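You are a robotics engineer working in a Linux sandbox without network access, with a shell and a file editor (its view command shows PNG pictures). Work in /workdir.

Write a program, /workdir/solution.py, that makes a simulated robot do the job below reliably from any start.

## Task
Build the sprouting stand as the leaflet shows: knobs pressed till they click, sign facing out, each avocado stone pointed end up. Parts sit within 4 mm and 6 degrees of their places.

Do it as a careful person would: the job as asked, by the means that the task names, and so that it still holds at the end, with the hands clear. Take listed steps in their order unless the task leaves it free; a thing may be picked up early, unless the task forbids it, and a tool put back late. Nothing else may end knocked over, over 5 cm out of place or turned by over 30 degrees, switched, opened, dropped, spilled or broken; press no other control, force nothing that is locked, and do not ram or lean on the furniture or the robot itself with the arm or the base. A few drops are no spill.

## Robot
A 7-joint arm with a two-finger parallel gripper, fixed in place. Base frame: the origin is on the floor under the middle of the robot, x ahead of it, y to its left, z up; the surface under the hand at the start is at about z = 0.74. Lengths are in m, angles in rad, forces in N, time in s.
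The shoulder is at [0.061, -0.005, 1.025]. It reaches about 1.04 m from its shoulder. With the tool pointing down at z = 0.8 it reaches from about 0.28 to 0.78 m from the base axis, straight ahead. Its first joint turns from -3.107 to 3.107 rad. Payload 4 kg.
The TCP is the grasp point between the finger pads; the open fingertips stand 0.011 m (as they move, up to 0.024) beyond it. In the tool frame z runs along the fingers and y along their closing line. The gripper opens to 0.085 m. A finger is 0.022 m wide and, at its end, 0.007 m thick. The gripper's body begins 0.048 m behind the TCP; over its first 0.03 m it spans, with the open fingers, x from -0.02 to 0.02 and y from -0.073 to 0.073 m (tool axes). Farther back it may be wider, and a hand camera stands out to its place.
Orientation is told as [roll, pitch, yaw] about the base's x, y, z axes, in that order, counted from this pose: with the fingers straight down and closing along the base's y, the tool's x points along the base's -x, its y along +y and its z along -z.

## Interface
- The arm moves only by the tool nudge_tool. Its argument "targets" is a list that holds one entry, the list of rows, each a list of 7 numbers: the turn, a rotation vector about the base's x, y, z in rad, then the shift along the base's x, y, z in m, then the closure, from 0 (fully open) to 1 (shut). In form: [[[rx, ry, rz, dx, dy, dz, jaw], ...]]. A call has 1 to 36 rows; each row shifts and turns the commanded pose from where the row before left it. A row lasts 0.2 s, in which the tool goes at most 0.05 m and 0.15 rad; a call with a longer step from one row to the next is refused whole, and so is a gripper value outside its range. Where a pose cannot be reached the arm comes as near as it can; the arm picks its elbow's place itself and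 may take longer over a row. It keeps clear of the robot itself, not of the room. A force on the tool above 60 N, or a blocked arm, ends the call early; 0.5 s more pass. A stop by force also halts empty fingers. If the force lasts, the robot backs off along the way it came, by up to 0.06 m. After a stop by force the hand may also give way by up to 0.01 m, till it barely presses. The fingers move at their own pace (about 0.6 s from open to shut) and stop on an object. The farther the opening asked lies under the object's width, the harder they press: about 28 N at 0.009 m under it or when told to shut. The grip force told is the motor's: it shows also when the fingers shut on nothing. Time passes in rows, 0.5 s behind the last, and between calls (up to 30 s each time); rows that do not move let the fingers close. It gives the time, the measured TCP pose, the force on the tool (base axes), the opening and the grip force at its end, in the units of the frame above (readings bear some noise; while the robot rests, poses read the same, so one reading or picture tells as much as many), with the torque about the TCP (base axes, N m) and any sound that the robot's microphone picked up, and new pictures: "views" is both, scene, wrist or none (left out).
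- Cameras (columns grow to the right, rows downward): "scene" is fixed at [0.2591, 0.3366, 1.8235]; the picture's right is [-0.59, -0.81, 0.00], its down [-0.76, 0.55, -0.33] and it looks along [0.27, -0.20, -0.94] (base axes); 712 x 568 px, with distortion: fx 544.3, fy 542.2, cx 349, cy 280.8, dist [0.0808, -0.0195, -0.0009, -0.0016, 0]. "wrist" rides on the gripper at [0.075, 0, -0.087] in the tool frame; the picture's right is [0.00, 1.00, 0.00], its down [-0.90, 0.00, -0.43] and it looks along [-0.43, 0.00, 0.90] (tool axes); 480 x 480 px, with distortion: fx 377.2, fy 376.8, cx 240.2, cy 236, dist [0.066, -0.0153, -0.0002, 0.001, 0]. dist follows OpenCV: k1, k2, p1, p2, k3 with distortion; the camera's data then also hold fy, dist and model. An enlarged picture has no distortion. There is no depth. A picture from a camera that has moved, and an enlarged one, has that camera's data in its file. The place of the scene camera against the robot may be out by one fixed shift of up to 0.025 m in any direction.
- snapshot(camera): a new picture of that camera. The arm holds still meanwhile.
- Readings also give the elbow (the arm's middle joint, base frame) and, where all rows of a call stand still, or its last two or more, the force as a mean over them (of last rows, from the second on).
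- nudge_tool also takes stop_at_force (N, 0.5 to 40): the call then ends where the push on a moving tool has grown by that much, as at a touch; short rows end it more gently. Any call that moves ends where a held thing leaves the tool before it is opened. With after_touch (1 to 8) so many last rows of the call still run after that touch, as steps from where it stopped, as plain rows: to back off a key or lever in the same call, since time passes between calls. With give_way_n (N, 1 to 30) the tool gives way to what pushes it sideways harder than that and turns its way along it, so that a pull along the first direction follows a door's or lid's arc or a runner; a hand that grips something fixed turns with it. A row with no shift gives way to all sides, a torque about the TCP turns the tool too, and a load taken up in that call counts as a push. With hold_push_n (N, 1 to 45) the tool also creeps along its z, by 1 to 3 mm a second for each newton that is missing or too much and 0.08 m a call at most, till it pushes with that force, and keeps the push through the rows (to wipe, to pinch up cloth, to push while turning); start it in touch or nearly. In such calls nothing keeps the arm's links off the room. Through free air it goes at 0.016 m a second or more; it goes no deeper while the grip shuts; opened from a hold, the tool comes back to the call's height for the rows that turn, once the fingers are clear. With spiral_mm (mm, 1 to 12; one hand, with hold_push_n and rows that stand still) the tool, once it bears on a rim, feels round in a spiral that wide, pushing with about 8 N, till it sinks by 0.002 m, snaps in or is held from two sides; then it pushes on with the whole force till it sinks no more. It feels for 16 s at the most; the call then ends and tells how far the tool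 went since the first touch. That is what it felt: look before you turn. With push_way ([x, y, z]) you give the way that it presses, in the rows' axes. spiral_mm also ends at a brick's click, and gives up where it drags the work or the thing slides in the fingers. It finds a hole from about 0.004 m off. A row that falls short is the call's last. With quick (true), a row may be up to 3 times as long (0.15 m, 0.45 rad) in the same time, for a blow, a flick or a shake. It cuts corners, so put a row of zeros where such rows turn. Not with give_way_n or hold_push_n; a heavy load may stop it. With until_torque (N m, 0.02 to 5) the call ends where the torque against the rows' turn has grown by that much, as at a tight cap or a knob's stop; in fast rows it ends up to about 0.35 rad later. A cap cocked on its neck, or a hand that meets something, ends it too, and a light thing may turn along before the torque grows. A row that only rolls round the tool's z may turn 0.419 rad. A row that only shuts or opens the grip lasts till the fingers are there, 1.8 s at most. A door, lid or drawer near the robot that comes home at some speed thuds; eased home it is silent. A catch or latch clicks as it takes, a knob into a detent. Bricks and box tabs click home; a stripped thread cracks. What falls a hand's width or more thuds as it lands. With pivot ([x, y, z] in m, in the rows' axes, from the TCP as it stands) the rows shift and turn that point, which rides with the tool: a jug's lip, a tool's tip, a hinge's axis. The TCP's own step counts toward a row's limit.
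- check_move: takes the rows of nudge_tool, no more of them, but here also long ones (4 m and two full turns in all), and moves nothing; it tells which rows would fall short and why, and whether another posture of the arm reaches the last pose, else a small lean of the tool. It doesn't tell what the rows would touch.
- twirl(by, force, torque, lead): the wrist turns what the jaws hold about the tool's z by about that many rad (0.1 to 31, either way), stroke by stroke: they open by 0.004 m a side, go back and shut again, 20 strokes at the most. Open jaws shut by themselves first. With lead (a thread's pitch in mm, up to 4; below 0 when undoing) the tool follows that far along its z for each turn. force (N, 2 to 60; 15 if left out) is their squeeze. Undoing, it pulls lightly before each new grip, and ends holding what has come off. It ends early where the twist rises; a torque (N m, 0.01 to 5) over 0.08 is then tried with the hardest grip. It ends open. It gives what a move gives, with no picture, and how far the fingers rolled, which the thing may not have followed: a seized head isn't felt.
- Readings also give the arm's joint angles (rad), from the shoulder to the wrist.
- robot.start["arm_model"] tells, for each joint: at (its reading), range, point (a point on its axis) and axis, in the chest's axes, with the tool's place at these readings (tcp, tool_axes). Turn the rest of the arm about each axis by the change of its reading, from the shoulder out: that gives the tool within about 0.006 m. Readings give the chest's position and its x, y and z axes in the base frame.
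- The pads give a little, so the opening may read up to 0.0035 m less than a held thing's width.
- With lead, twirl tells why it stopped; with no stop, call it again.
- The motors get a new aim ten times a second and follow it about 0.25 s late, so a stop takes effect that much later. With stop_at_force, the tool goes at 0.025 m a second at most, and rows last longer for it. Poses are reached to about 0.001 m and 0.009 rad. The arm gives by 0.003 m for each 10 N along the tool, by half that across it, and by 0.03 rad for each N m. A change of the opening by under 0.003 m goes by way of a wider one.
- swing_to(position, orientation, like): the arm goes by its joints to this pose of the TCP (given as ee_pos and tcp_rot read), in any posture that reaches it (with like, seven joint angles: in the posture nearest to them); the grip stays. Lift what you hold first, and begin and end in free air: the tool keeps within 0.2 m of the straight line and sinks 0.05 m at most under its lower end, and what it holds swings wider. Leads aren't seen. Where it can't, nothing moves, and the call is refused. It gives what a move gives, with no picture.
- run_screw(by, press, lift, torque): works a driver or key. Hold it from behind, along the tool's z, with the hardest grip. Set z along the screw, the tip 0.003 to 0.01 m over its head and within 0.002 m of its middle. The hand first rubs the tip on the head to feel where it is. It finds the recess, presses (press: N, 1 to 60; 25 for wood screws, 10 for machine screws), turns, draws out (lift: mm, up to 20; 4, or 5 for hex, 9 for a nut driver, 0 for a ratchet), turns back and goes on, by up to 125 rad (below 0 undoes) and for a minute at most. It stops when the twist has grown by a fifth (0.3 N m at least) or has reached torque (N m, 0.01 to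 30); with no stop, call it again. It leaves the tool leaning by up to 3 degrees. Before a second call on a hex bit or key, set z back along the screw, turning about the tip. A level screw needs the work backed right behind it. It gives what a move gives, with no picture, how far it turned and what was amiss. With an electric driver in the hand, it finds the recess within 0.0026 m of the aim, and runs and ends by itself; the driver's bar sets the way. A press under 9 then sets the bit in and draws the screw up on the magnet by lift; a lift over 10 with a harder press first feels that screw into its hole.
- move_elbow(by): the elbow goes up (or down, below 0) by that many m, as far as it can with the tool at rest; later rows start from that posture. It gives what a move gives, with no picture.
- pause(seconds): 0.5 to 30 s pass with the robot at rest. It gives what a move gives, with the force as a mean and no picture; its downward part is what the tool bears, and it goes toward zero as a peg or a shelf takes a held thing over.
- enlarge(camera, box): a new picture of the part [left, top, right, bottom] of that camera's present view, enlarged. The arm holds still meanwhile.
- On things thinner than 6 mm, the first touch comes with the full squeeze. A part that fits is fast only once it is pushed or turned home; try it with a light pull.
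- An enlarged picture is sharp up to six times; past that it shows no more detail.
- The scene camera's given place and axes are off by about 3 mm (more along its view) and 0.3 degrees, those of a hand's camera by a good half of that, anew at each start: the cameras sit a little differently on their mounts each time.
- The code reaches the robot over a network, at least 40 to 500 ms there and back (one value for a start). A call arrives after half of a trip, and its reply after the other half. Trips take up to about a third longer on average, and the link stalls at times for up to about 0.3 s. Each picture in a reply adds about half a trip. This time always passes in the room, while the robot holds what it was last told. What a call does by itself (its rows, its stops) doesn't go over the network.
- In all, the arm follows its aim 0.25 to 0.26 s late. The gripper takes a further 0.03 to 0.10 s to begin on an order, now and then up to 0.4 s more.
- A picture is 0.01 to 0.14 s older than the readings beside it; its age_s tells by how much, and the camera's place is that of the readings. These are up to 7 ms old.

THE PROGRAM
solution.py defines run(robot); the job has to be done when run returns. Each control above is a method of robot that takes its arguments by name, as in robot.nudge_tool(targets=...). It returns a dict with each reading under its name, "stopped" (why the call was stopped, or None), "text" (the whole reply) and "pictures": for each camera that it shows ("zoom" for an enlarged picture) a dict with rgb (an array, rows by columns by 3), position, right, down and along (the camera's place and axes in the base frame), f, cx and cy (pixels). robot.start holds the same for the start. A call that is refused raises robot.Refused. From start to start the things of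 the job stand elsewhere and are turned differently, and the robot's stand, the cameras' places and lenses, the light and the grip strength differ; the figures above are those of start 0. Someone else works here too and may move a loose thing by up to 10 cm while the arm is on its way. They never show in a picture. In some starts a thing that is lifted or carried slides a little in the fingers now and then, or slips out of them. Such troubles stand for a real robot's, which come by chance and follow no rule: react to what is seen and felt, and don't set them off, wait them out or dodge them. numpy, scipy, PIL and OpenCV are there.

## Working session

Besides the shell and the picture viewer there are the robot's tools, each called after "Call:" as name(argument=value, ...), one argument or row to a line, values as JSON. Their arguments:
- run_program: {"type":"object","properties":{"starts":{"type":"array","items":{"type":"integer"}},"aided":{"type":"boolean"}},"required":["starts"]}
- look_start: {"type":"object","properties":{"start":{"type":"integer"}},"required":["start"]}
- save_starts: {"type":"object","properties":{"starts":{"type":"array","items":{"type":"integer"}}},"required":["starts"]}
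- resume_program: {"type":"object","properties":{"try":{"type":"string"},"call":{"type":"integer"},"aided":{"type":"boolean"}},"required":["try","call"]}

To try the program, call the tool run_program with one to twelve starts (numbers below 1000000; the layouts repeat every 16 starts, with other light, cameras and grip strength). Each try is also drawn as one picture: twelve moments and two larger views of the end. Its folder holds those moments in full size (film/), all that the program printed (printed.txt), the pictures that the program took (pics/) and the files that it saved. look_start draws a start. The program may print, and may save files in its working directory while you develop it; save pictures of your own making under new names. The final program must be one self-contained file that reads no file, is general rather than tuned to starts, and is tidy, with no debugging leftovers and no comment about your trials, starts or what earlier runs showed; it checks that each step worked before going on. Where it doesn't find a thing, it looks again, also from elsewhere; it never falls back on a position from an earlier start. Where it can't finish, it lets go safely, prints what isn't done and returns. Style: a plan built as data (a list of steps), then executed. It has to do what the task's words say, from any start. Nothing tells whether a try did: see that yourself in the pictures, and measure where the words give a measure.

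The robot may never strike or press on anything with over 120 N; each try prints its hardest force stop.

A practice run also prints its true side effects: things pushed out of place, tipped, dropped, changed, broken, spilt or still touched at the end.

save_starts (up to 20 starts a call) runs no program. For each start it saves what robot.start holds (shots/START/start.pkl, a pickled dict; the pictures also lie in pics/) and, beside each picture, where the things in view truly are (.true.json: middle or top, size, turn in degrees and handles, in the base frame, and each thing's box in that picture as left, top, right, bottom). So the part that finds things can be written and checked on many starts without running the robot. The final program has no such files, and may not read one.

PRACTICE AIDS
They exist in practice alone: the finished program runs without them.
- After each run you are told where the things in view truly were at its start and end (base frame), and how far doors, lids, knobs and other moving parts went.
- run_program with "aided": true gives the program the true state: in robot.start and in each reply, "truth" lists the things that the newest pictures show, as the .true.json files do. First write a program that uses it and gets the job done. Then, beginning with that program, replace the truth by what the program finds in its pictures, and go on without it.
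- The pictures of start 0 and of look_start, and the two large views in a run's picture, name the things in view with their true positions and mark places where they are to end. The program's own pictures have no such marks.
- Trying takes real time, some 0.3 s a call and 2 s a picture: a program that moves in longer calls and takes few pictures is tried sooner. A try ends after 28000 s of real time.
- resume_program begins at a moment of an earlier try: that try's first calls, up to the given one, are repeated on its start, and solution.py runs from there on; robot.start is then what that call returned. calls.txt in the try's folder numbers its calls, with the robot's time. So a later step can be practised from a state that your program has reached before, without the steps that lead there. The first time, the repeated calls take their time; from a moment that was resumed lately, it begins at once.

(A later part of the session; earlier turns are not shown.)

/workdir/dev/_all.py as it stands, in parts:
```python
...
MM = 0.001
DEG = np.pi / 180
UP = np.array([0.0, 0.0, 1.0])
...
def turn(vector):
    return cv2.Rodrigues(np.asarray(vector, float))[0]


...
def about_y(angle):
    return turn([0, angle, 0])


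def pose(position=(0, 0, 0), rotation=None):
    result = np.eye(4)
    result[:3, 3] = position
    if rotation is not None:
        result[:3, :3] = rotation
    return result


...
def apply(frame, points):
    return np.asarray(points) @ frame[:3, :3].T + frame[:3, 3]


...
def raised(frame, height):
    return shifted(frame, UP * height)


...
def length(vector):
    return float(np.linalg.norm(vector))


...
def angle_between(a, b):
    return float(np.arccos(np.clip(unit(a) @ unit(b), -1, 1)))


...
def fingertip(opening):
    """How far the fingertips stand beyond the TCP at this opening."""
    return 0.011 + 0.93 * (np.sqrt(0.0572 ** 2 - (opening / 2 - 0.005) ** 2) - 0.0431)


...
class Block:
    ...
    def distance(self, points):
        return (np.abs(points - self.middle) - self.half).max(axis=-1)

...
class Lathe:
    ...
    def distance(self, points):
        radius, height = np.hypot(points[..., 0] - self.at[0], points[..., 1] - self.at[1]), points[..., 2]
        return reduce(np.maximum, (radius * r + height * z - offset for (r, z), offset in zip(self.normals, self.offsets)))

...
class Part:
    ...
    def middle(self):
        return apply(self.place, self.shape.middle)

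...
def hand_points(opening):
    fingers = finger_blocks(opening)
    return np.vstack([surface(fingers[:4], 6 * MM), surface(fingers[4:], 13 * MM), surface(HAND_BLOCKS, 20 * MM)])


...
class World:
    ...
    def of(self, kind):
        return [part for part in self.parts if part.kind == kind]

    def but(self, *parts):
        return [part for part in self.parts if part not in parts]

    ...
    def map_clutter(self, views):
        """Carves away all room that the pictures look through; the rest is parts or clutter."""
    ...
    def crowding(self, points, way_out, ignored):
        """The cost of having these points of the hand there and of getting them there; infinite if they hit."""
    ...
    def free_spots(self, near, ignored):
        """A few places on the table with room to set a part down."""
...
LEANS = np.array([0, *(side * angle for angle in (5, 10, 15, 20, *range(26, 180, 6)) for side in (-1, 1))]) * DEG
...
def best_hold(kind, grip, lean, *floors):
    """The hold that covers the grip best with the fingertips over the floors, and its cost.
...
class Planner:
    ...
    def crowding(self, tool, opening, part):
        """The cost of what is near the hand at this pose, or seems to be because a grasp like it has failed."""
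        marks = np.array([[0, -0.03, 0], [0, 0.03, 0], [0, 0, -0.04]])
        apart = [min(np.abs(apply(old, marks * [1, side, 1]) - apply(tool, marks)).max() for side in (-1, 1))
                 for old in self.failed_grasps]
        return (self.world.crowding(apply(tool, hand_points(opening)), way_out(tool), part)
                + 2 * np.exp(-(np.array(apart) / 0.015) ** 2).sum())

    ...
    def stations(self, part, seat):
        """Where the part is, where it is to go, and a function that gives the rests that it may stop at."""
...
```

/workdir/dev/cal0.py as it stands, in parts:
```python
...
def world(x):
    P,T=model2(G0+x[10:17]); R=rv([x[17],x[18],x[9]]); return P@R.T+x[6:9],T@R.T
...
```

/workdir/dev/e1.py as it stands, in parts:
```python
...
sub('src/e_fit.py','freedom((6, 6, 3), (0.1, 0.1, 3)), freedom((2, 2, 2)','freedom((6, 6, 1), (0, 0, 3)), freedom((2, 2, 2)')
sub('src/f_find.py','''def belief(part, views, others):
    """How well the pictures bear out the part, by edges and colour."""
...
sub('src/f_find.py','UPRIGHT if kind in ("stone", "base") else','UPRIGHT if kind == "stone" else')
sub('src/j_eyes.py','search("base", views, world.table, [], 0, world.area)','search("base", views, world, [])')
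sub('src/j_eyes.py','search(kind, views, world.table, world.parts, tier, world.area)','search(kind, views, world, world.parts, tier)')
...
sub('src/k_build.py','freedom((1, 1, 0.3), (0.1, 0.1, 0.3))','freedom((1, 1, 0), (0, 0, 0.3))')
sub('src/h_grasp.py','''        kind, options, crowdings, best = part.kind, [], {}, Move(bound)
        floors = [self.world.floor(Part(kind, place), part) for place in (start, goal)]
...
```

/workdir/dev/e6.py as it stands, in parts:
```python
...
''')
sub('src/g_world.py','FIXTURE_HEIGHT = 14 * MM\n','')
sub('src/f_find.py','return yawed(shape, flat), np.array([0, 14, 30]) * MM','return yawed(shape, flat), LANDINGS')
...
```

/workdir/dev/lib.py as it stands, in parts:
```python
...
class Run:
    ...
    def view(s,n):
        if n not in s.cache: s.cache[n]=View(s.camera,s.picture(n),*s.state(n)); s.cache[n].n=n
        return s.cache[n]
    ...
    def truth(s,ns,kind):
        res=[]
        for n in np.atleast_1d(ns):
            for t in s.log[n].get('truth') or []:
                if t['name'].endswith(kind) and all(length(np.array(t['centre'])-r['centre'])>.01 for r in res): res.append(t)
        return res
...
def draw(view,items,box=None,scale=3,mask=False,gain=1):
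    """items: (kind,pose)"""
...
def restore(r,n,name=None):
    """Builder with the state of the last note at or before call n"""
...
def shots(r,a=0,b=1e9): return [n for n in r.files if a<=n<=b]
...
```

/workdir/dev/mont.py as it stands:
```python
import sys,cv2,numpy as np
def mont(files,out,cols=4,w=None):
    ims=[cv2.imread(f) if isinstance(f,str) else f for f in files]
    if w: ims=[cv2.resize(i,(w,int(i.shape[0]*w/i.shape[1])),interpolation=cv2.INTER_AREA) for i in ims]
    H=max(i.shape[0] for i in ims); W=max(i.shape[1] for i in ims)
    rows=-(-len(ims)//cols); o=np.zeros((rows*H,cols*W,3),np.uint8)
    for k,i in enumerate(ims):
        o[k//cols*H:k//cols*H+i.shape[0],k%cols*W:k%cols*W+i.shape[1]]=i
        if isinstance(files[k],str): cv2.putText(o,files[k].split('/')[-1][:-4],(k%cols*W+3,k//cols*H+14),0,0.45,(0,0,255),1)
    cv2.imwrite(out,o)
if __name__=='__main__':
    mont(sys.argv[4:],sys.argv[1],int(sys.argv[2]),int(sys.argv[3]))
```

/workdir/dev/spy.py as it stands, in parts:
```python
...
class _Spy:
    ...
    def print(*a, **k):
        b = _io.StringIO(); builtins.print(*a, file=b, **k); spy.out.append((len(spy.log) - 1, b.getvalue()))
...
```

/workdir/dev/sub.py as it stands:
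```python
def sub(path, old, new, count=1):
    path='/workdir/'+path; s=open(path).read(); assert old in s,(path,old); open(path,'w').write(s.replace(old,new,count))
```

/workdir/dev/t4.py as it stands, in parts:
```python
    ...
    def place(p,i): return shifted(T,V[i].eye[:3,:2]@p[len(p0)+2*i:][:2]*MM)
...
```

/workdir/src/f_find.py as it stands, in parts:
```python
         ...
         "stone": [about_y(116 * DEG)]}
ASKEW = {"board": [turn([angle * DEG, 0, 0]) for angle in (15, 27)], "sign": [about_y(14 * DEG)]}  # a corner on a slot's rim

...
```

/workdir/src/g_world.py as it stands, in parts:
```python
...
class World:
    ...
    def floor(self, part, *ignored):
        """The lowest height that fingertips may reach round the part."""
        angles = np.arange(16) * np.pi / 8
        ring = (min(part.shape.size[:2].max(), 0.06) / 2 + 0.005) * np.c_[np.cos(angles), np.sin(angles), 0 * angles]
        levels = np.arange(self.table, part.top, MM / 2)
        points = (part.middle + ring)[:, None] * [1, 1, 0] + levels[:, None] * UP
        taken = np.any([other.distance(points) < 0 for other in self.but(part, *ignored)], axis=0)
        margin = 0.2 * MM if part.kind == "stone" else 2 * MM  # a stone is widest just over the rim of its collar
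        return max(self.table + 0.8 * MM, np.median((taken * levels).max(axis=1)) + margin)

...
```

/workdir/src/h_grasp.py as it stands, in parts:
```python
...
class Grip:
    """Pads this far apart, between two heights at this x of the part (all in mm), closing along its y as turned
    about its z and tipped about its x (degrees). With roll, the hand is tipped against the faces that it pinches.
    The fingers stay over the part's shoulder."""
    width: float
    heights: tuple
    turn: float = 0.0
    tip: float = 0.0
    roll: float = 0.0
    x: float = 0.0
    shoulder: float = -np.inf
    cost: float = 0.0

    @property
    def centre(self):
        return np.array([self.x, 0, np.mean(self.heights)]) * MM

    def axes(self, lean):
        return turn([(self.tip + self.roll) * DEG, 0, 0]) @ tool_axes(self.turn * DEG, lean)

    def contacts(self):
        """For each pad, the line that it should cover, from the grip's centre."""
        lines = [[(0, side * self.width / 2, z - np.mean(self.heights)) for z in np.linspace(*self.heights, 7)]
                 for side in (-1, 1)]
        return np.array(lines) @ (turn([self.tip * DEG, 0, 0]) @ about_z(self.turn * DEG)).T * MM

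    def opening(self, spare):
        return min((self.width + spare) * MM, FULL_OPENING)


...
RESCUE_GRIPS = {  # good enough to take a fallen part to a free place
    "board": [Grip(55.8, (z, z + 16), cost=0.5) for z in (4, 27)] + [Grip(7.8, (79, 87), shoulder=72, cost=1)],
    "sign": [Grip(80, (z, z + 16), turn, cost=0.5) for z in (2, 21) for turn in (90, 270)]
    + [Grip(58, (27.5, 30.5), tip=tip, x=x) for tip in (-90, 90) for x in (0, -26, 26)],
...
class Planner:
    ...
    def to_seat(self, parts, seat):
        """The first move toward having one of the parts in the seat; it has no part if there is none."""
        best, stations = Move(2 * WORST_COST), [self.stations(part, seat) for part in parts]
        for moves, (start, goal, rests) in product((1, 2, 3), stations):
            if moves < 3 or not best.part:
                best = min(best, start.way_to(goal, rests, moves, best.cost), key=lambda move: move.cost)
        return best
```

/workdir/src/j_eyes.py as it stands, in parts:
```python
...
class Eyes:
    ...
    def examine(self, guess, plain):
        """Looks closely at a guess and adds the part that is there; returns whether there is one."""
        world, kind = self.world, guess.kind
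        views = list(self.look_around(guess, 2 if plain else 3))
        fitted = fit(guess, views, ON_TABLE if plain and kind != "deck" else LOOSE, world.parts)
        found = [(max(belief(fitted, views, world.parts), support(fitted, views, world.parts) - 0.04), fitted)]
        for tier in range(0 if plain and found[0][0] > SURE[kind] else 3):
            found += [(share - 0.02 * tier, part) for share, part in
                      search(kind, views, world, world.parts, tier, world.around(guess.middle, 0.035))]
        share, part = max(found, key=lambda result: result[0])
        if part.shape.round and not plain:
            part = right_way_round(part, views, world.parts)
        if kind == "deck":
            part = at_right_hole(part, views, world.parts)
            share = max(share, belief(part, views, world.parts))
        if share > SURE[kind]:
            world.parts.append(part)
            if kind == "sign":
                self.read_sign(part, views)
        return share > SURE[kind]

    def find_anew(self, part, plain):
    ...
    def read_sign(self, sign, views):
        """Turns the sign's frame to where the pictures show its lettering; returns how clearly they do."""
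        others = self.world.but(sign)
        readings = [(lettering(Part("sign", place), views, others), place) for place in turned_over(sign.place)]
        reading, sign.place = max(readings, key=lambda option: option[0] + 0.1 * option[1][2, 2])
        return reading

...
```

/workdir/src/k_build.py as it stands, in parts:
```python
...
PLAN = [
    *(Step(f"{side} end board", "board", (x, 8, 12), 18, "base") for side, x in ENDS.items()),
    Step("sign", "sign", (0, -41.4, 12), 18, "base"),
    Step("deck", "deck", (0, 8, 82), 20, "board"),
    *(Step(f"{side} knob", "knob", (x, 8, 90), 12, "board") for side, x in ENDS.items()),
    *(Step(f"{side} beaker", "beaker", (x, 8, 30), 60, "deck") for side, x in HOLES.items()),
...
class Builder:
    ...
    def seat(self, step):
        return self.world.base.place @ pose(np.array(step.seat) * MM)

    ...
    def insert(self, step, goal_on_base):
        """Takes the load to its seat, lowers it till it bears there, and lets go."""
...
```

```bash
cd /workdir && for s in 20 21 24 25; do echo "=== $s"; grep -vE "support|load |relocate|aim_at" runs/032_start$s/out.txt | cut -c1-170 | tail -42; done
```

```text
=== 20
[549] find_all [v528 v530 v532..] # False [board(362.5,273.1,796.4 y-60.2 t0.0) board(362.5,273.1,805.4 y-60.2 t0.0) board(362.5,273.1,814.4 y-60.2 t0.0)..]
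[549]    search sign 0 0.16@539,-359,773t0 0.15@507,489,773t0 0.15@556,-389,773t0 0.14@573,-373,773t0 0.14@541,-364,773t0 1.5s
[549] examine sign(379.4,146.2,800.3 y-60.6 t2.7) False
[560]    search sign 0  0.0s
[560]    search sign 1  0.0s
[560]    search sign 2  0.2s
[560] examine sign(380.0,145.5,792.5 y-61.3 t2.3) False
[572]    search sign 0  0.0s
[572]    search sign 1  0.0s
[572]    search sign 2  0.2s
[572]    search sign 1 0.47@535,503,756t87 0.31@561,-347,767t3 0.28@553,-347,781t2 0.27@561,-356,769t2 0.26@569,-360,769t3 2.9s
[572] examine sign(534.9,503.3,755.8 y104.7 t86.8) False
[580]    search sign 0 0.08@512,497,773t0 0.07@528,495,773t0 0.07@520,475,773t0 0.06@551,474,773t0 0.06@539,475,773t0 1.0s
[580]    search sign 1 0.51@535,503,757t88 0.42@518,498,756t94 0.24@539,487,757t87 0.23@548,495,756t91 0.21@509,495,794t4 2.8s
[580]    search sign 2 0.51@535,503,757t88 0.43@518,498,756t94 0.35@534,503,761t92 0.27@532,502,765t91 0.24@532,507,766t88 5.5s
[580]   read_sign sign(534.5,502.7,757.3 y104.8 t88.0) [v574 v577 v580] -> 0.96 sign(534.5,502.7,757.3 y-75.2 t88.0) 0.1s
[580] work_on sign
[580] sign: found no way to take hold of it
[580] free_hand 
[582] survey [board(362.3,273.2,796.4 y-60.3 t0.0) board(362.3,273.2,805.4 y-60.3 t0.0) board(362.3,273.2,814.4 y-60.3 t0.0)..]
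[607] review [v587 v589 v591..]
[607] find_all [v587 v589 v591..] # False [board(362.3,273.2,796.4 y-60.3 t0.0) board(362.3,273.2,805.4 y-60.3 t0.0) board(362.3,273.2,814.4 y-60.3 t0.0)..]
[607]    search sign 0 0.23@558,-350,773t0 0.20@554,-378,773t0 0.16@573,-373,773t0 0.15@538,-374,773t0 0.15@519,-378,773t0 1.4s
[607] examine sign(379.5,146.3,803.0 y-60.8 t3.8) False
[618]    search sign 0  0.0s
[618]    search sign 1  0.0s
[618]    search sign 2  0.2s
[618] examine sign(380.7,145.3,792.4 y-62.1 t2.5) False
[630]    search sign 0  0.0s
[630]    search sign 1  0.0s
[630]    search sign 2  0.2s
[630]    search sign 1 0.44@535,503,757t87 0.30@559,-346,769t4 0.28@529,500,760t99 0.28@555,-352,781t4 0.26@557,-381,767t1 2.8s
[630] examine sign(534.7,503.1,756.6 y104.5 t86.9) False
[638]    search sign 0 0.12@512,496,773t0 0.08@544,499,773t0 0.07@520,469,773t0 0.07@527,495,773t0 0.07@528,475,773t0 1.2s
[638]    search sign 1 0.49@535,503,757t88 0.42@518,499,756t94 0.29@542,516,756t87 0.22@529,501,774t91 0.15@522,485,755t88 2.6s
[638]    search sign 2 0.49@535,503,757t88 0.36@535,503,761t92 0.26@532,503,765t91 0.24@532,507,766t88 0.23@527,501,765t74 5.0s
[638]   read_sign sign(534.6,502.9,757.1 y104.8 t88.3) [v632 v635 v638] -> 0.96 sign(534.6,502.9,757.1 y-75.2 t88.3) 0.1s
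[638] work_on sign
[638] sign: found no way to take hold of it
[638] Giving up: too many attempts
[638] free_hand 
[640] Not done: sign, deck
=== 21
[469]    search board 1 0.34@611,411,751t91 0.31@504,-415,798t2 0.28@952,-392,804t19 0.26@764,113,801t18 0.26@608,512,787t14 42.3s
[469]    search board 2 0.46@516,205,786t162 0.36@591,413,748t91 0.30@611,413,754t93 0.28@583,526,766t112 0.28@613,503,785t80 158.5s
[469] examine board(515.7,205.1,786.2 y-170.8 t161.9) False
[476]    search board 0 0.07@509,179,790t0 1.0s
[476]    search board 1 0.24@504,201,816t0 3.9s
[476]    search board 2 0.36@492,213,781t168 0.30@509,218,798t90 0.12@485,209,782t92 8.7s
[476] examine board(591.2,413.2,747.6 y-84.2 t91.3) False
[482]    search board 0 0.12@583,428,790t0 0.09@587,409,790t0 0.08@617,403,790t0 0.08@604,392,790t0 1.6s
[482]    search board 1 0.30@612,410,747t90 0.14@580,412,758t92 0.09@572,425,791t16 4.3s
[482]    search board 2 0.28@591,410,756t90 0.23@574,419,767t90 0.16@576,404,766t89 0.13@576,432,782t162 0.09@603,425,760t88 9.0s
[482] examine board(504.2,-414.8,797.8 y-42.1 t2.2) False
[495]    search board 0 0.17@516,-411,790t0 0.13@512,-392,790t0 1.2s
[495]    search board 1 0.23@530,-403,786t1 0.18@525,-415,785t1 0.18@529,-396,800t1 0.17@533,-408,748t91 0.13@535,-415,759t91 3.2s
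[495]    search board 2 0.27@529,-402,781t165 0.23@535,-415,766t125 0.22@531,-407,756t84 0.18@528,-408,793t162 0.16@514,-416,782t92 6.3s
[495] examine board(610.9,412.6,754.3 y-94.0 t92.6) False
[502]    search board 0 0.10@579,440,790t0 0.10@604,419,790t0 0.09@579,424,790t0 0.08@593,389,790t0 1.5s
[502]    search board 1 0.27@591,416,744t91 0.24@591,410,756t90 0.10@592,423,760t91 0.09@584,432,790t15 4.0s
[502]    search board 2 0.31@591,409,755t90 0.16@580,403,763t90 8.0s
[527]    search board 0 0.17@565,536,790t0 7.0s
[527]    search board 1 0.31@591,416,743t91 0.29@611,410,753t92 0.28@952,-392,804t19 0.23@504,-415,798t2 0.17@536,558,758t86 50.6s
[527]    search board 2 0.42@517,215,784t161 0.31@353,181,797t85 0.25@591,414,751t92 0.24@599,521,763t89 0.20@768,86,771t92 170.6s
[527] examine board(352.5,181.3,796.6 y12.5 t85.0) False
[533]    search board 0  0.7s
[533]    search board 1 0.14@336,186,796t26 0.13@325,197,819t15 0.11@328,205,803t14 0.07@353,213,774t87 2.7s
[533]    search board 2 0.20@341,175,780t88 0.16@330,204,799t160 0.16@322,195,788t17 0.08@383,158,784t86 4.4s
[533] examine board(951.9,-391.8,803.9 y178.3 t19.1) False
[533]    search board 0  0.0s
[533]    search board 1  0.0s
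[533]    search board 2  0.0s
[533] examine board(598.8,521.2,762.9 y64.8 t88.9) False
[542]    search board 0 0.12@565,544,790t0 1.4s
[542]    search board 1 0.23@582,528,758t94 0.22@589,530,775t93 0.11@564,523,791t26 0.10@564,514,791t27 4.4s
[542]    search board 2 0.22@579,529,758t108 0.19@580,495,774t92 0.17@596,515,773t90 0.13@585,538,771t111 0.11@605,553,771t93 10.5s
[542] examine board(768.4,86.0,771.3 y-179.8 t92.2) False
[553]    search board 0 0.16@771,110,790t0 0.15@766,91,790t0 0.13@767,70,790t0 0.09@799,106,790t0 1.5s
[553]    search board 1 0.19@768,96,799t1 0.18@782,64,759t93 0.17@757,57,819t2 0.15@783,88,745t88 0.15@766,56,792t14 3.7s
[553]    search board 2 0.31@777,110,779t90 0.29@765,54,768t90 0.25@771,95,777t138 0.23@779,55,776t91 0.19@781,96,760t92 7.6s
[553] work_on right end board
[553] right end board: a board is nowhere to be seen
[553] Giving up: too many attempts
[553] free_hand 
[555] Not done: right end board, sign, deck
=== 24
[309] free_hand 
[311] survey [board(569.7,406.3,796.7 y-90.9 t0.0) board(569.7,406.3,805.7 y-90.9 t0.0) board(569.7,406.3,814.7 y-90.9 t0.0)..]
[338] review [v317 v319 v321..]
[338] find_all [v317 v319 v321..] # False [board(569.7,406.3,796.7 y-90.9 t0.0) board(569.7,406.3,805.7 y-90.9 t0.0) board(569.7,406.3,814.7 y-90.9 t0.0)..]
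[338]    search board 0 0.28@489,-379,790t0 0.26@429,595,790t0 0.23@472,620,790t0 0.15@515,629,790t0 0.13@589,495,790t0 3.3s
[338]    search board 1 0.37@567,407,866t1 0.29@580,479,776t93 0.26@485,-366,793t23 0.25@471,620,796t1 0.24@566,402,814t1 28.7s
[338]    search board 2 0.58@579,478,774t90 0.35@466,617,778t161 0.29@419,615,783t87 0.23@419,618,764t93 0.19@452,622,770t92 98.5s
[338] examine board(578.9,478.3,774.2 y-158.5 t89.9) False
[345]    search board 0 0.11@573,485,790t0 0.09@544,501,790t0 0.08@594,461,790t0 1.4s
[345]    search board 1 0.29@608,455,747t90 0.21@585,473,757t87 0.15@571,498,781t2 0.14@566,485,813t2 0.09@576,493,786t2 4.2s
[345]    search board 2 0.58@579,478,774t90 0.41@588,476,763t91 0.26@586,472,777t144 0.16@594,474,756t74 0.10@560,489,779t34 8.3s
[345] work_on right end board
[345] right end board: found no way to take hold of it
[345] free_hand 
[347] survey [board(570.0,406.2,796.7 y-91.0 t0.0) board(570.0,406.2,805.7 y-91.0 t0.0) board(570.0,406.2,814.7 y-91.0 t0.0)..]
[374] review [v353 v355 v357..]
[374] find_all [v353 v355 v357..] # False [board(570.0,406.2,796.7 y-91.0 t0.0) board(570.0,406.2,805.7 y-91.0 t0.0) board(570.0,406.2,814.7 y-91.0 t0.0)..]
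[374]    search board 0 0.30@492,-345,790t0 0.20@471,620,790t0 0.14@517,630,790t0 0.14@595,484,790t0 3.7s
[374]    search board 1 0.27@491,488,743t92 0.26@489,-382,795t23 0.23@471,620,795t1 0.19@582,479,775t93 0.16@598,485,796t29 29.4s
[374]    search board 2 0.59@579,478,774t90 0.32@569,492,773t39 0.31@442,647,799t21 0.28@460,616,796t18 0.27@419,615,782t90 99.4s
[374] examine board(579.3,478.4,774.4 y-158.4 t89.7) False
[381]    search board 0 0.12@585,490,790t0 0.10@585,461,790t0 0.10@549,500,790t0 0.06@596,458,790t0 1.3s
[381]    search board 1 0.31@608,456,747t90 0.19@584,473,758t87 0.15@569,497,783t2 0.13@569,477,815t3 0.11@592,485,743t89 3.9s
[381]    search board 2 0.64@579,478,775t90 0.35@588,476,761t94 0.28@577,496,778t144 0.10@560,488,779t34 8.4s
[381] work_on right end board
[381] right end board: found no way to take hold of it
[381] free_hand 
[383] survey [board(569.8,406.6,796.7 y-90.9 t0.0) board(569.8,406.6,805.7 y-90.9 t0.0) board(569.8,406.6,814.7 y-90.9 t0.0)..]
[410] review [v389 v391 v393..]
[410] find_all [v389 v391 v393..] # False [board(569.8,406.6,796.7 y-90.9 t0.0) board(569.8,406.6,805.7 y-90.9 t0.0) board(569.8,406.6,814.7 y-90.9 t0.0)..]
[410]    search board 0 0.31@492,-346,790t0 0.27@429,596,790t0 0.25@473,621,790t0 0.18@517,630,790t0 0.17@589,497,790t0 3.3s
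[410]    search board 1 0.37@516,631,799t4 0.32@512,486,741t89 0.29@471,621,796t3 0.25@418,593,785t4 0.19@590,497,783t1 28.5s
[410]    search board 2 0.60@579,478,777t89 0.32@442,648,798t21 0.31@418,617,782t93 0.27@459,618,799t18 0.18@494,624,792t35 94.2s
[410] examine board(579.1,478.3,776.9 y-157.9 t89.3) False
[417]    search board 0 0.12@577,469,790t0 0.10@544,501,790t0 0.10@592,462,790t0 0.09@569,508,790t0 0.07@576,445,790t0 1.3s
[417]    search board 1 0.32@608,455,747t90 0.15@569,498,784t1 0.14@564,489,808t27 0.14@578,477,793t25 0.13@597,484,758t91 4.0s
[417]    search board 2 0.62@579,478,775t90 0.36@588,476,763t92 0.22@577,496,778t145 0.10@561,488,779t36 9.0s
[417] work_on right end board
[417] right end board: found no way to take hold of it
[417] Giving up: too many attempts
[417] free_hand 
[419] Not done: right end board, sign, deck
=== 25
[481]    search sign 1 0.62@469,212,742t89 0.48@478,199,741t90 0.47@468,210,747t86 0.28@458,186,800t8 0.25@443,189,798t8 5.5s
[481] examine sign(468.9,211.7,741.8 y-9.9 t88.9) False
[492]    search sign 0 0.10@476,190,774t0 0.09@452,215,774t0 0.08@477,208,774t0 0.08@467,224,774t0 0.08@450,196,774t0 1.4s
[492]    search sign 1 0.52@469,212,741t90 0.40@456,203,742t90 0.40@478,199,741t91 0.26@487,208,741t90 0.22@454,216,755t90 3.1s
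[492]    search sign 2 0.34@470,212,748t104 0.29@473,221,764t142 0.24@454,224,765t38 0.22@484,222,756t88 0.21@482,204,764t96 6.4s
[492]   read_sign sign(468.7,211.6,741.2 y-9.7 t90.1) [v485 v488 v492] -> 0.00 sign(468.7,211.6,741.2 y170.3 t89.9) 0.1s
[492] work_on sign
[492] sign: found no way to take hold of it
[492] free_hand 
[494] survey [board(317.3,154.5,797.1 y-8.5 t0.0) board(317.3,154.5,806.1 y-8.5 t0.0) board(317.3,154.5,815.1 y-8.5 t0.0)..]
[520] review [v500 v502 v504..]
[520] find_all [v500 v502 v504..] # False [board(317.3,154.5,797.1 y-8.5 t0.0) board(317.3,154.5,806.1 y-8.5 t0.0) board(317.3,154.5,815.1 y-8.5 t0.0)..]
[520]    search sign 0 0.20@631,-399,774t0 0.18@595,-372,774t0 0.17@468,222,774t0 0.17@583,-365,774t0 0.14@497,178,774t0 2.0s
[520]    search sign 1 0.62@468,212,742t88 0.40@466,210,753t97 0.27@457,186,801t9 0.23@459,225,748t101 0.23@467,217,749t73 5.1s
[520] examine sign(468.3,212.1,742.4 y-10.0 t87.6) False
[530]    search sign 0 0.12@487,186,774t0 0.10@466,192,774t0 0.09@475,205,774t0 0.09@478,207,774t0 0.08@455,223,774t0 1.3s
[530]    search sign 1 0.53@468,211,742t90 0.40@478,199,742t91 0.40@456,203,742t90 0.25@488,208,741t90 0.18@455,215,754t91 3.0s
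[530]    search sign 2 0.36@469,212,749t75 0.27@472,220,764t39 0.23@467,211,752t90 0.22@448,215,749t105 0.21@482,213,774t93 6.4s
[530]   read_sign sign(468.5,211.5,741.6 y-9.9 t90.2) [v522 v526 v530] -> 0.00 sign(468.5,211.5,741.6 y170.1 t89.8) 0.1s
[530] work_on sign
[530] sign: found no way to take hold of it
[530] free_hand 
[532] survey [board(317.2,154.4,797.1 y-8.4 t0.0) board(317.2,154.4,806.1 y-8.4 t0.0) board(317.2,154.4,815.1 y-8.4 t0.0)..]
[558] review [v538 v540 v542..]
[558] find_all [v538 v540 v542..] # False [board(317.2,154.4,797.1 y-8.4 t0.0) board(317.2,154.4,806.1 y-8.4 t0.0) board(317.2,154.4,815.1 y-8.4 t0.0)..]
[558]    search sign 0 0.21@583,-366,774t0 0.21@560,-351,774t0 0.18@638,-405,774t0 0.17@482,183,774t0 0.16@531,-375,774t0 1.8s
[558] examine sign(427.2,89.7,790.3 y-8.4 t0.2) False
[565]    search sign 0  0.0s
[565]    search sign 1  0.0s
[565]    search sign 2  0.2s
[565]    search sign 1 0.62@469,211,742t90 0.49@478,198,742t92 0.43@456,202,741t88 0.29@458,187,799t7 0.25@482,207,767t94 4.9s
[565] examine sign(468.5,211.3,742.4 y170.1 t89.7) False
[575]    search sign 0 0.10@471,199,774t0 0.10@474,201,774t0 0.08@480,223,774t0 0.08@456,212,774t0 0.08@491,192,774t0 1.3s
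[575]    search sign 1 0.58@469,212,742t90 0.42@478,199,742t89 0.41@456,203,742t89 0.22@451,215,743t88 0.20@470,206,766t1 3.2s
[575]    search sign 2 0.28@470,212,749t106 0.27@476,222,768t144 0.21@452,215,750t106 0.21@469,215,743t104 0.21@491,209,750t106 6.4s
[575]   read_sign sign(468.6,211.6,741.6 y170.2 t89.6) [v569 v572 v575] -> 0.00  0.1s
[575] work_on sign
[575] pick_up Move(8.3 sign(468.6,211.6,741.6 y170.2 t89.6) w80 lean92)
[584] sign: the fingers did not get hold of the sign
[584] Giving up: too many attempts
[584] free_hand 
[586] Not done: sign, deck
```

```bash
cd /workdir/dev && cat > q50.py <<'EOF'
from lib import *
def setup(pat,n):
    r=Run(pat); b=restore(r,n,'work_on')
    sv=[x[1] for x in r.notes if x[0]=='survey' and x[1]<=n][-1]; rv=[x[1] for x in r.notes if x[0]=='review' and x[1]<=n][-1]
    V=[r.view(k) for k in shots(r,sv,rv)]; b.world.map_clutter(V); return r,b,V
if __name__=='__main__':
    ims=[]
    for pat,n,kind in (('032_start20',638,'sign'),('032_start24',417,'board'),('032_start25',530,'sign'),('032_start21',476,'board')):
        r=Run(pat)
        if '21' in pat:
            part=Part('board',pose([.5157,.2051,.7862])); 
            ns=shots(r,470,476)
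            for k in ns: ims.append(cv2.resize(draw(r.view(k),[],box=(0,0,480,480),scale=1),(480,480)))
            print([ (t['name'],t['centre'],t.get('tilt'),t['yaw']) for t in r.truth(ns,'board')]); continue
        r,b,V=setup(pat,n); part=[p for p in b.world.of(kind) if not p.step][0]
        ns=shots(r,0,n)[-3:]
        print(pat,part.middle,[ (t['name'],t['centre'],t.get('tilt'),t['yaw']) for t in r.truth(ns,kind)])
        for k in ns: ims.append(draw(r.view(k),[(kind,part.place)],box=(0,0,480,480),scale=1))
    cv2.imwrite('/tmp/c.png',np.vstack([np.hstack(ims[i:i+3]) for i in range(0,12,3)]))
EOF
export OMP_NUM_THREADS=1 OPENBLAS_NUM_THREADS=1; rm -f /tmp/c.png; timeout 300 python q50.py
```

```text
032_start20 [0.53 0.5  0.76] [('chalk sign', [0.535, 0.503, 0.758], 90, -75.0)]
032_start24 [0.58 0.48 0.77] [('end board', [0.579, 0.479, 0.775], 90, 21.0), ('end board', [0.57, 0.407, 0.797], 0, 90.0)]
032_start25 [0.47 0.21 0.74] [('chalk sign', [0.469, 0.211, 0.742], 90, -10.0)]
[('end board', [0.588, 0.256, 0.797], 0, 14.0), ('end board', [0.504, 0.197, 0.798], 90, 8.0)]
```

View /tmp/c.png

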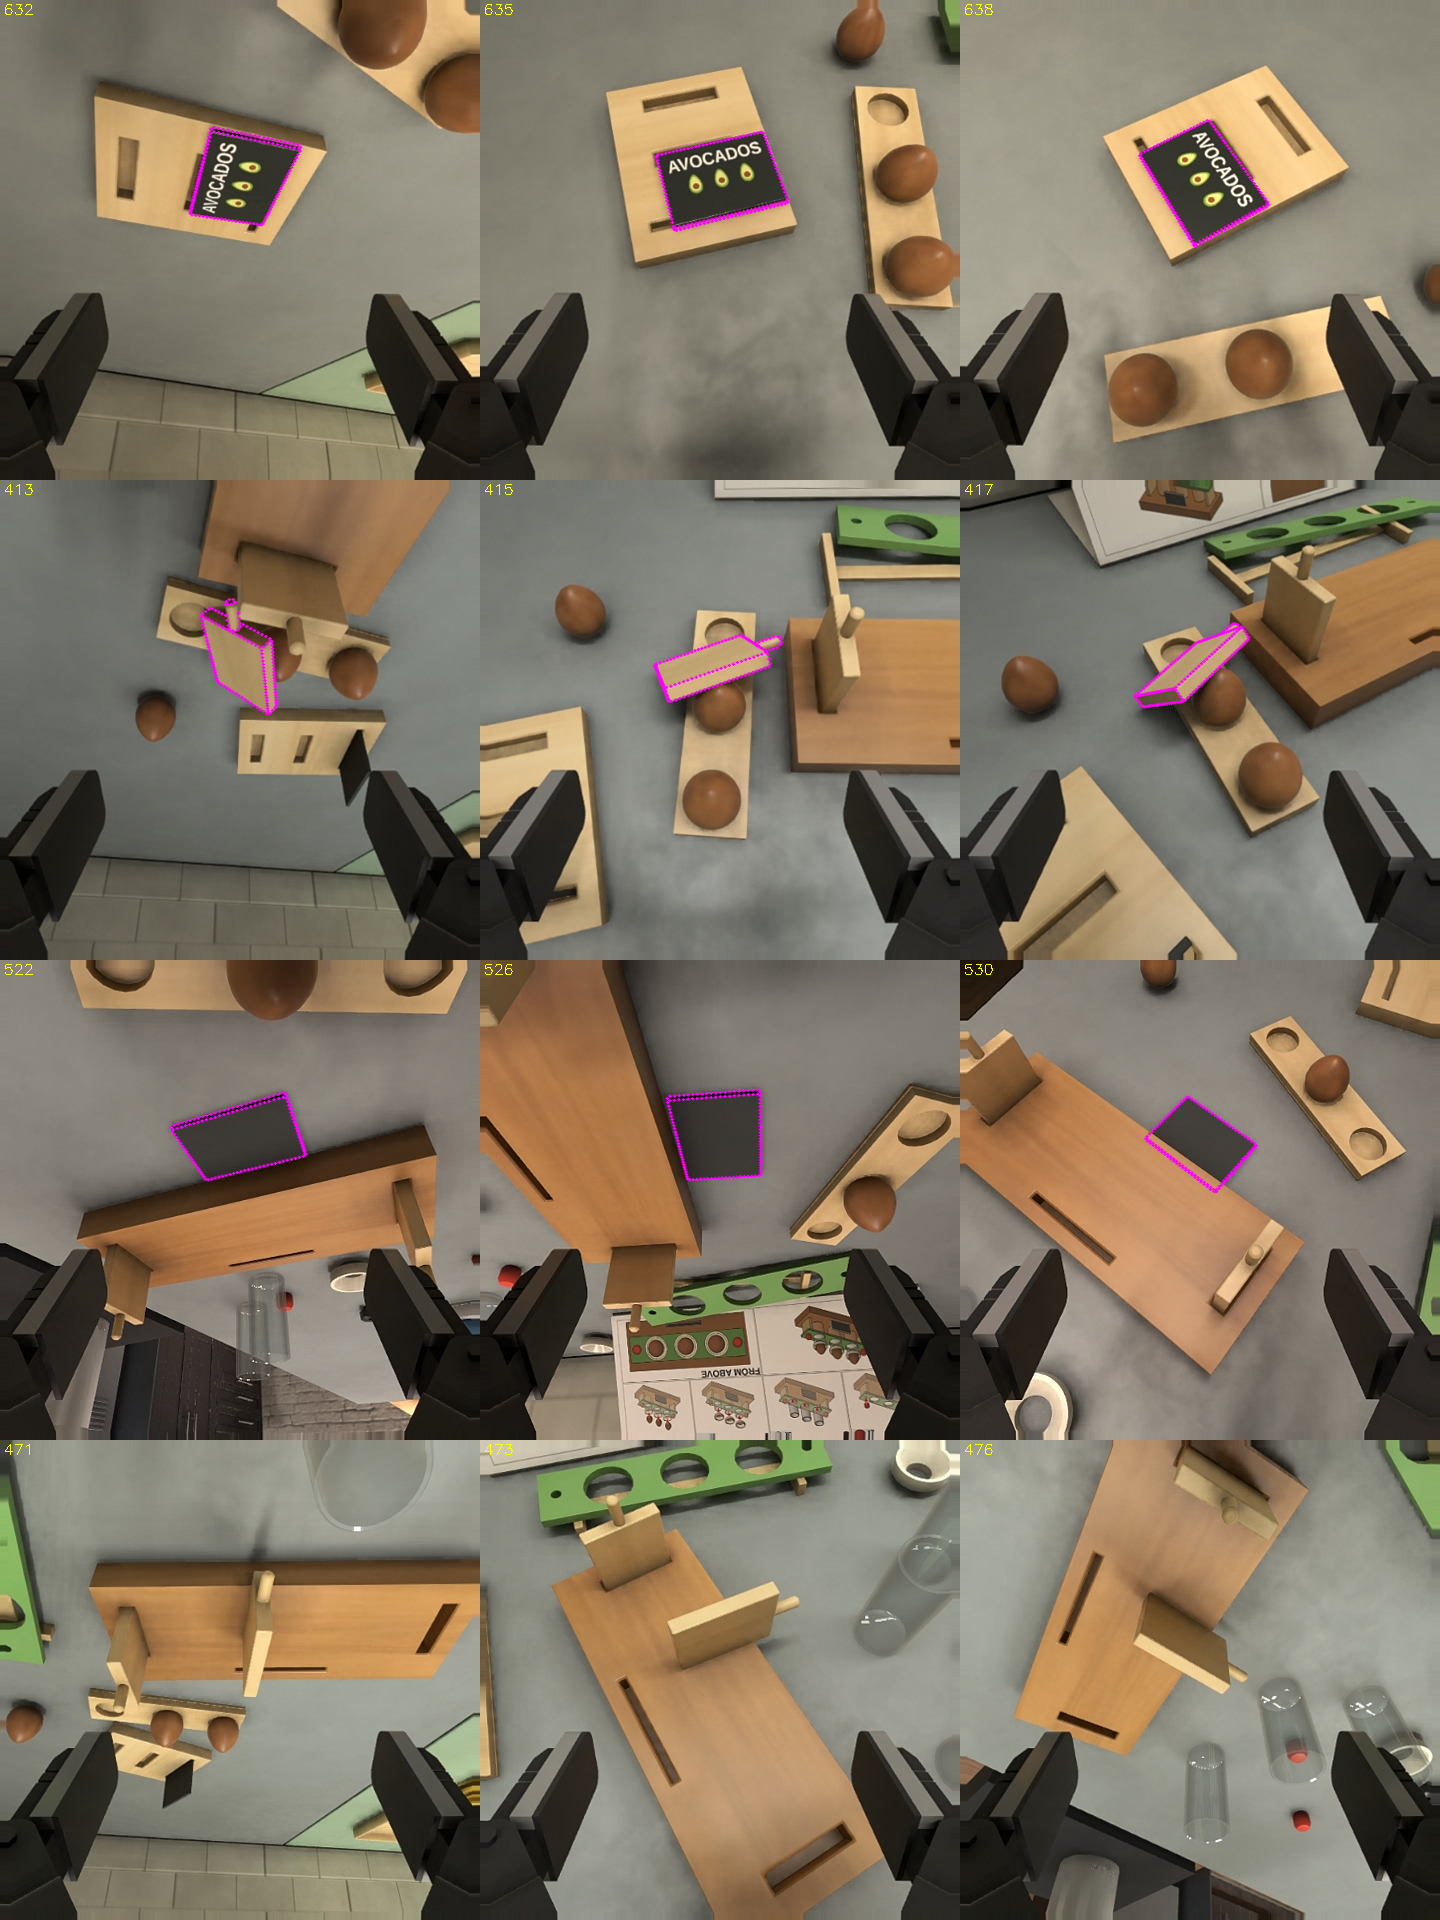

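```bash
cd /workdir && python - <<'EOF'
import sys; sys.path.insert(0,'dev')
from sub import sub
sub('src/f_find.py','''ASKEW = {"board": [turn([angle * DEG, 0, 0]) for angle in (15, 27)], "sign": [about_y(14 * DEG)]}  # a corner on a slot's rim''',
'''ASKEW = {  # with a corner on a slot's rim, or on the long edge
    "board": [turn([angle * DEG, 0, 0]) for angle in (15, 27, 90)], "sign": [about_y(14 * DEG)]}''')
sub('src/h_grasp.py','''between two heights at this x of the part (all in mm)''','''between two heights at this x and y of the part (all in mm)''')
sub('src/h_grasp.py','''    x: float = 0.0
''','''    x: float = 0.0
    y: float = 0.0
''')
sub('src/h_grasp.py','np.array([self.x, 0, np.mean(self.heights)])','np.array([self.x, self.y, np.mean(self.heights)])')
sub('src/h_grasp.py','''[Grip(7.8, (79, 87), shoulder=72, cost=1)],''','''[Grip(7.8, (79, 87), shoulder=72, cost=1)]
    + [Grip(9.8, (z, z + 8), 90, y=y, cost=1) for z in (10, 32, 56) for y in (-19, 19)],''')
sub('src/g_world.py','''        margin = 0.2 * MM if part.kind == "stone" else 2 * MM  # a stone is widest just over the rim of its collar
''','''        margin = {"stone": 0.2, "sign": 0.8}.get(part.kind, 2) * MM  # these have to be held just over what they lie on
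''')
sub('src/j_eyes.py','''            if kind == "sign":
                self.read_sign(part, views)
        return share''','''            if kind == "sign":
                self.read_sign(part, views)
                part.place = raised(part.place, np.clip(world.floor(part) + 1.3 * MM - part.middle[2], 0, 2 * MM))
        return share''')
EOF
sed -n 1,12p src/h_grasp.py
cd dev; cat > q51.py <<'EOF'
from q50 import *
def show(m):
    if not m.part: return 'NONE'
    T=m.start@m.hold
    return 'cost %.1f %s lean %.0f tip z %.1f goal %s tilt %.0f'%(m.cost,m.grip,angle_between(T[:3,2],-UP)/DEG,apply(T,[0,0,fingertip(m.grip.opening(-1))])[2]*1e3,m.goal[:3,3]*1e3,angle_between(m.goal[:3,2],UP)/DEG)
for pat,n,kind,step in (('032_start20',638,'sign',2),('032_start20',580,'sign',2),('032_start24',417,'board',1),('032_start24',345,'board',1),('032_start25',530,'sign',2),('032_start25',492,'sign',2)):
    r,b,V=setup(pat,n); w=b.world; part=[p for p in w.of(kind) if not p.step][0]
    if kind=='sign': part.place = raised(part.place, np.clip(w.floor(part) + 1.3 * MM - part.middle[2], 0, 2 * MM))
    t=time.time(); m=b.planner.to_seat([part],b.seat(PLAN[step])); print(pat,n,w.table*1e3,part.middle*1e3,w.floor(part)*1e3,show(m),'%.0fs'%(time.time()-t),flush=True)
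EOF
export OMP_NUM_THREADS=1 OPENBLAS_NUM_THREADS=1; timeout 500 python q51.py
```

```text
# ---------------------------------------------------------------- choosing grasps

@dataclass(frozen=True)
class Grip:
    """Pads this far apart, between two heights at this x and y of the part (all in mm), closing along its y as turned
    about its z and tipped about its x (degrees). With roll, the hand is tipped against the faces that it pinches.
    The fingers stay over the part's shoulder."""
    width: float
    heights: tuple
    turn: float = 0.0
032_start20 638 739.4040113421036 [534.6  502.89 758.5 ] 757.2040113421017 NONE 3s
032_start20 580 739.4040113421036 [534.54 502.75 758.5 ] 757.2040113421017 NONE 3s
032_start24 417 739.7122904107451 [578.89 478.27 774.65] 740.5122904107452 NONE 0s
032_start24 345 739.7122904107451 [579.06 478.28 774.47] 740.5122904107452 NONE 0s
032_start25 530 740.1261931723221 [468.47 211.49 742.23] 740.9261931723221 cost 6.0 Grip(width=80, heights=(40, 56), turn=90, tip=0.0, roll=0.0, x=0.0, y=0.0, shoulder=-inf, cost=0.0) lean 28 tip z 746.5 goal [428.65  87.9  752.13] tilt 0 1s
032_start25 492 740.1261931723221 [468.69 211.63 742.23] 740.9261931723221 cost 6.0 Grip(width=80, heights=(40, 56), turn=90, tip=0.0, roll=0.0, x=0.0, y=0.0, shoulder=-inf, cost=0.0) lean 28 tip z 746.4 goal [428.66  87.89 752.13] tilt 0 1s
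```

```bash
cd /workdir/dev; cat > q52.py <<'EOF'
from q50 import *
for pat,n,kind,step in (('032_start20',638,'sign',2),('032_start24',417,'board',1)):
    r,b,V=setup(pat,n); w=b.world; part=[p for p in w.of(kind) if not p.step][0]
    if kind=='sign': part.place = raised(part.place, np.clip(w.floor(part) + 1.3 * MM - part.middle[2], 0, 2 * MM))
    start,goal,rests=b.planner.stations(part,b.seat(PLAN[step]))
    print(pat,part.place[:3,:3],[(p.kind,(p.middle*1e3).round()) for p in w.parts if length(p.middle-part.middle)<.15])
    for g,grip in enumerate(start.grips):
        res=[]
        for l,p in zip(*np.where(np.isfinite(start.costs[g]))):
            way=(g,l,p); extra,hold=best_hold(kind,grip,LEANS[l],start.floor(way))
            tool=start.places[p]@hold; pts=apply(tool,hand_points(grip.opening(16)))
            hit=[o.kind for o in w.but(part) if o.distance(pts).min()<0]
            res.append((round(LEANS[l]/DEG),p,round(float(start.strains[way]),1),round(extra,1),round(b.planner.crowding(tool,grip.opening(16),part),1),hit))
        res.sort(key=lambda x:(x[2]+x[3]+x[4],x[2]))
        print(grip.width,grip.heights,grip.turn,grip.tip,grip.x,grip.y,len(res),sum(np.isfinite(x[3]+x[4]) for x in res),[tuple(float(y) if not isinstance(y,list) else y for y in x) for x in res[:3]])
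    print(w.free_spots(part.middle,part))
EOF
export OMP_NUM_THREADS=1 OPENBLAS_NUM_THREADS=1; timeout 500 python q52.py
```

```text
032_start20 [[ 0.26  0.03  0.97]
 [-0.97  0.01  0.26]
 [-0.01 -1.    0.03]] [('rack', array([556., 522., 748.])), ('stone', array([467., 380., 768.])), ('stone', array([533., 376., 768.])), ('sign', array([535., 503., 759.]))]
80 (40, 56) 90 0.0 0.0 0.0 7 7 [(-92.0, 0.0, 0.9, 1.2, 0.4, []), (-110.0, 0.0, 0.5, 1.9, 0.4, []), (-104.0, 0.0, 0.6, 1.8, 0.4, [])]
80 (40, 56) 270 0.0 0.0 0.0 8 8 [(92.0, 0.0, 0.0, 1.2, 0.4, []), (98.0, 0.0, 0.1, 1.7, 0.4, []), (104.0, 0.0, 0.2, 1.8, 0.4, [])]
4 (40, 56) 0 0.0 0.0 0.0 0 0 []
4 (40, 56) 180 0.0 0.0 0.0 0 0 []
80 (2, 18) 90 0.0 0.0 0.0 9 1 [(-86.0, 0.0, 0.9, 2.3, 0.4, []), (-110.0, 0.0, 0.4, inf, 0.0, []), (-104.0, 0.0, 0.5, inf, 0.0, [])]
80 (2, 18) 270 0.0 0.0 0.0 10 1 [(86.0, 0.0, 0.0, 2.3, 0.4, []), (92.0, 0.0, 0.0, inf, 0.0, []), (98.0, 0.0, 0.1, inf, 0.0, [])]
80 (21, 37) 90 0.0 0.0 0.0 8 7 [(-92.0, 0.0, 0.8, 2.1, 0.4, []), (-110.0, 0.0, 0.5, 2.5, 0.4, []), (-104.0, 0.0, 0.6, 2.5, 0.3, [])]
80 (21, 37) 270 0.0 0.0 0.0 9 8 [(92.0, 0.0, 0.0, 2.1, 0.4, []), (86.0, 0.0, 0.1, 2.0, 0.4, []), (98.0, 0.0, 0.1, 2.4, 0.4, [])]
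58 (27.5, 30.5) 0.0 -90 0 0.0 9 8 [(-176.0, 0.0, 0.1, 1.7, 0.1, []), (176.0, 0.0, 0.1, 1.7, 0.1, []), (170.0, 0.0, 0.1, 1.8, 0.1, [])]
58 (27.5, 30.5) 0.0 -90 -26 0.0 8 8 [(176.0, 0.0, 0.1, 1.7, 0.1, []), (170.0, 0.0, 0.1, 1.8, 0.1, []), (164.0, 0.0, 0.2, 1.8, 0.1, [])]
58 (27.5, 30.5) 0.0 -90 26 0.0 9 7 [(176.0, 0.0, 0.0, 1.8, 0.1, []), (-176.0, 0.0, 0.1, 1.8, 0.1, []), (170.0, 0.0, 0.1, 1.9, 0.1, [])]
58 (27.5, 30.5) 0.0 90 0 0.0 14 10 [(0.0, 0.0, 0.0, 1.7, 0.1, []), (-5.0, 0.0, 0.1, 1.7, 0.1, []), (5.0, 0.0, 0.1, 1.8, 0.1, [])]
58 (27.5, 30.5) 0.0 90 -26 0.0 13 10 [(0.0, 0.0, 0.0, 1.7, 0.1, []), (5.0, 0.0, 0.1, 1.7, 0.1, []), (10.0, 0.0, 0.1, 1.8, 0.1, [])]
58 (27.5, 30.5) 0.0 90 26 0.0 15 9 [(0.0, 0.0, 0.0, 1.7, 0.1, []), (-5.0, 0.0, 0.0, 1.9, 0.1, []), (5.0, 0.0, 0.1, 1.9, 0.1, [])]
[array([0.39, 0.49, 0.74]), array([0.35, 0.4 , 0.74]), array([0.31, 0.55, 0.74])]
032_start24 [[-0.63  0.68  0.36]
 [-0.25  0.26 -0.93]
 [-0.73 -0.68  0.  ]] [('stone', array([484., 485., 768.])), ('stone', array([632., 590., 764.])), ('stone', array([550., 481., 768.])), ('board', array([570., 407., 796.])), ('board', array([579., 478., 775.]))]
55.8 (50, 68) 0.0 0.0 0.0 0.0 0 0 []
9.8 (50, 68) 90 0.0 0.0 0.0 0 0 []
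55.8 (4, 20) 0.0 0.0 0.0 0.0 0 0 []
55.8 (27, 43) 0.0 0.0 0.0 0.0 0 0 []
7.8 (79, 87) 0.0 0.0 0.0 0.0 0 0 []
9.8 (10, 18) 90 0.0 0.0 -19 0 0 []
9.8 (10, 18) 90 0.0 0.0 19 0 0 []
9.8 (32, 40) 90 0.0 0.0 -19 0 0 []
9.8 (32, 40) 90 0.0 0.0 19 0 0 []
9.8 (56, 64) 90 0.0 0.0 -19 0 0 []
9.8 (56, 64) 90 0.0 0.0 19 0 0 []
[array([0.42, 0.38, 0.74]), array([0.37, 0.47, 0.74]), array([0.32, 0.38, 0.74])]
```

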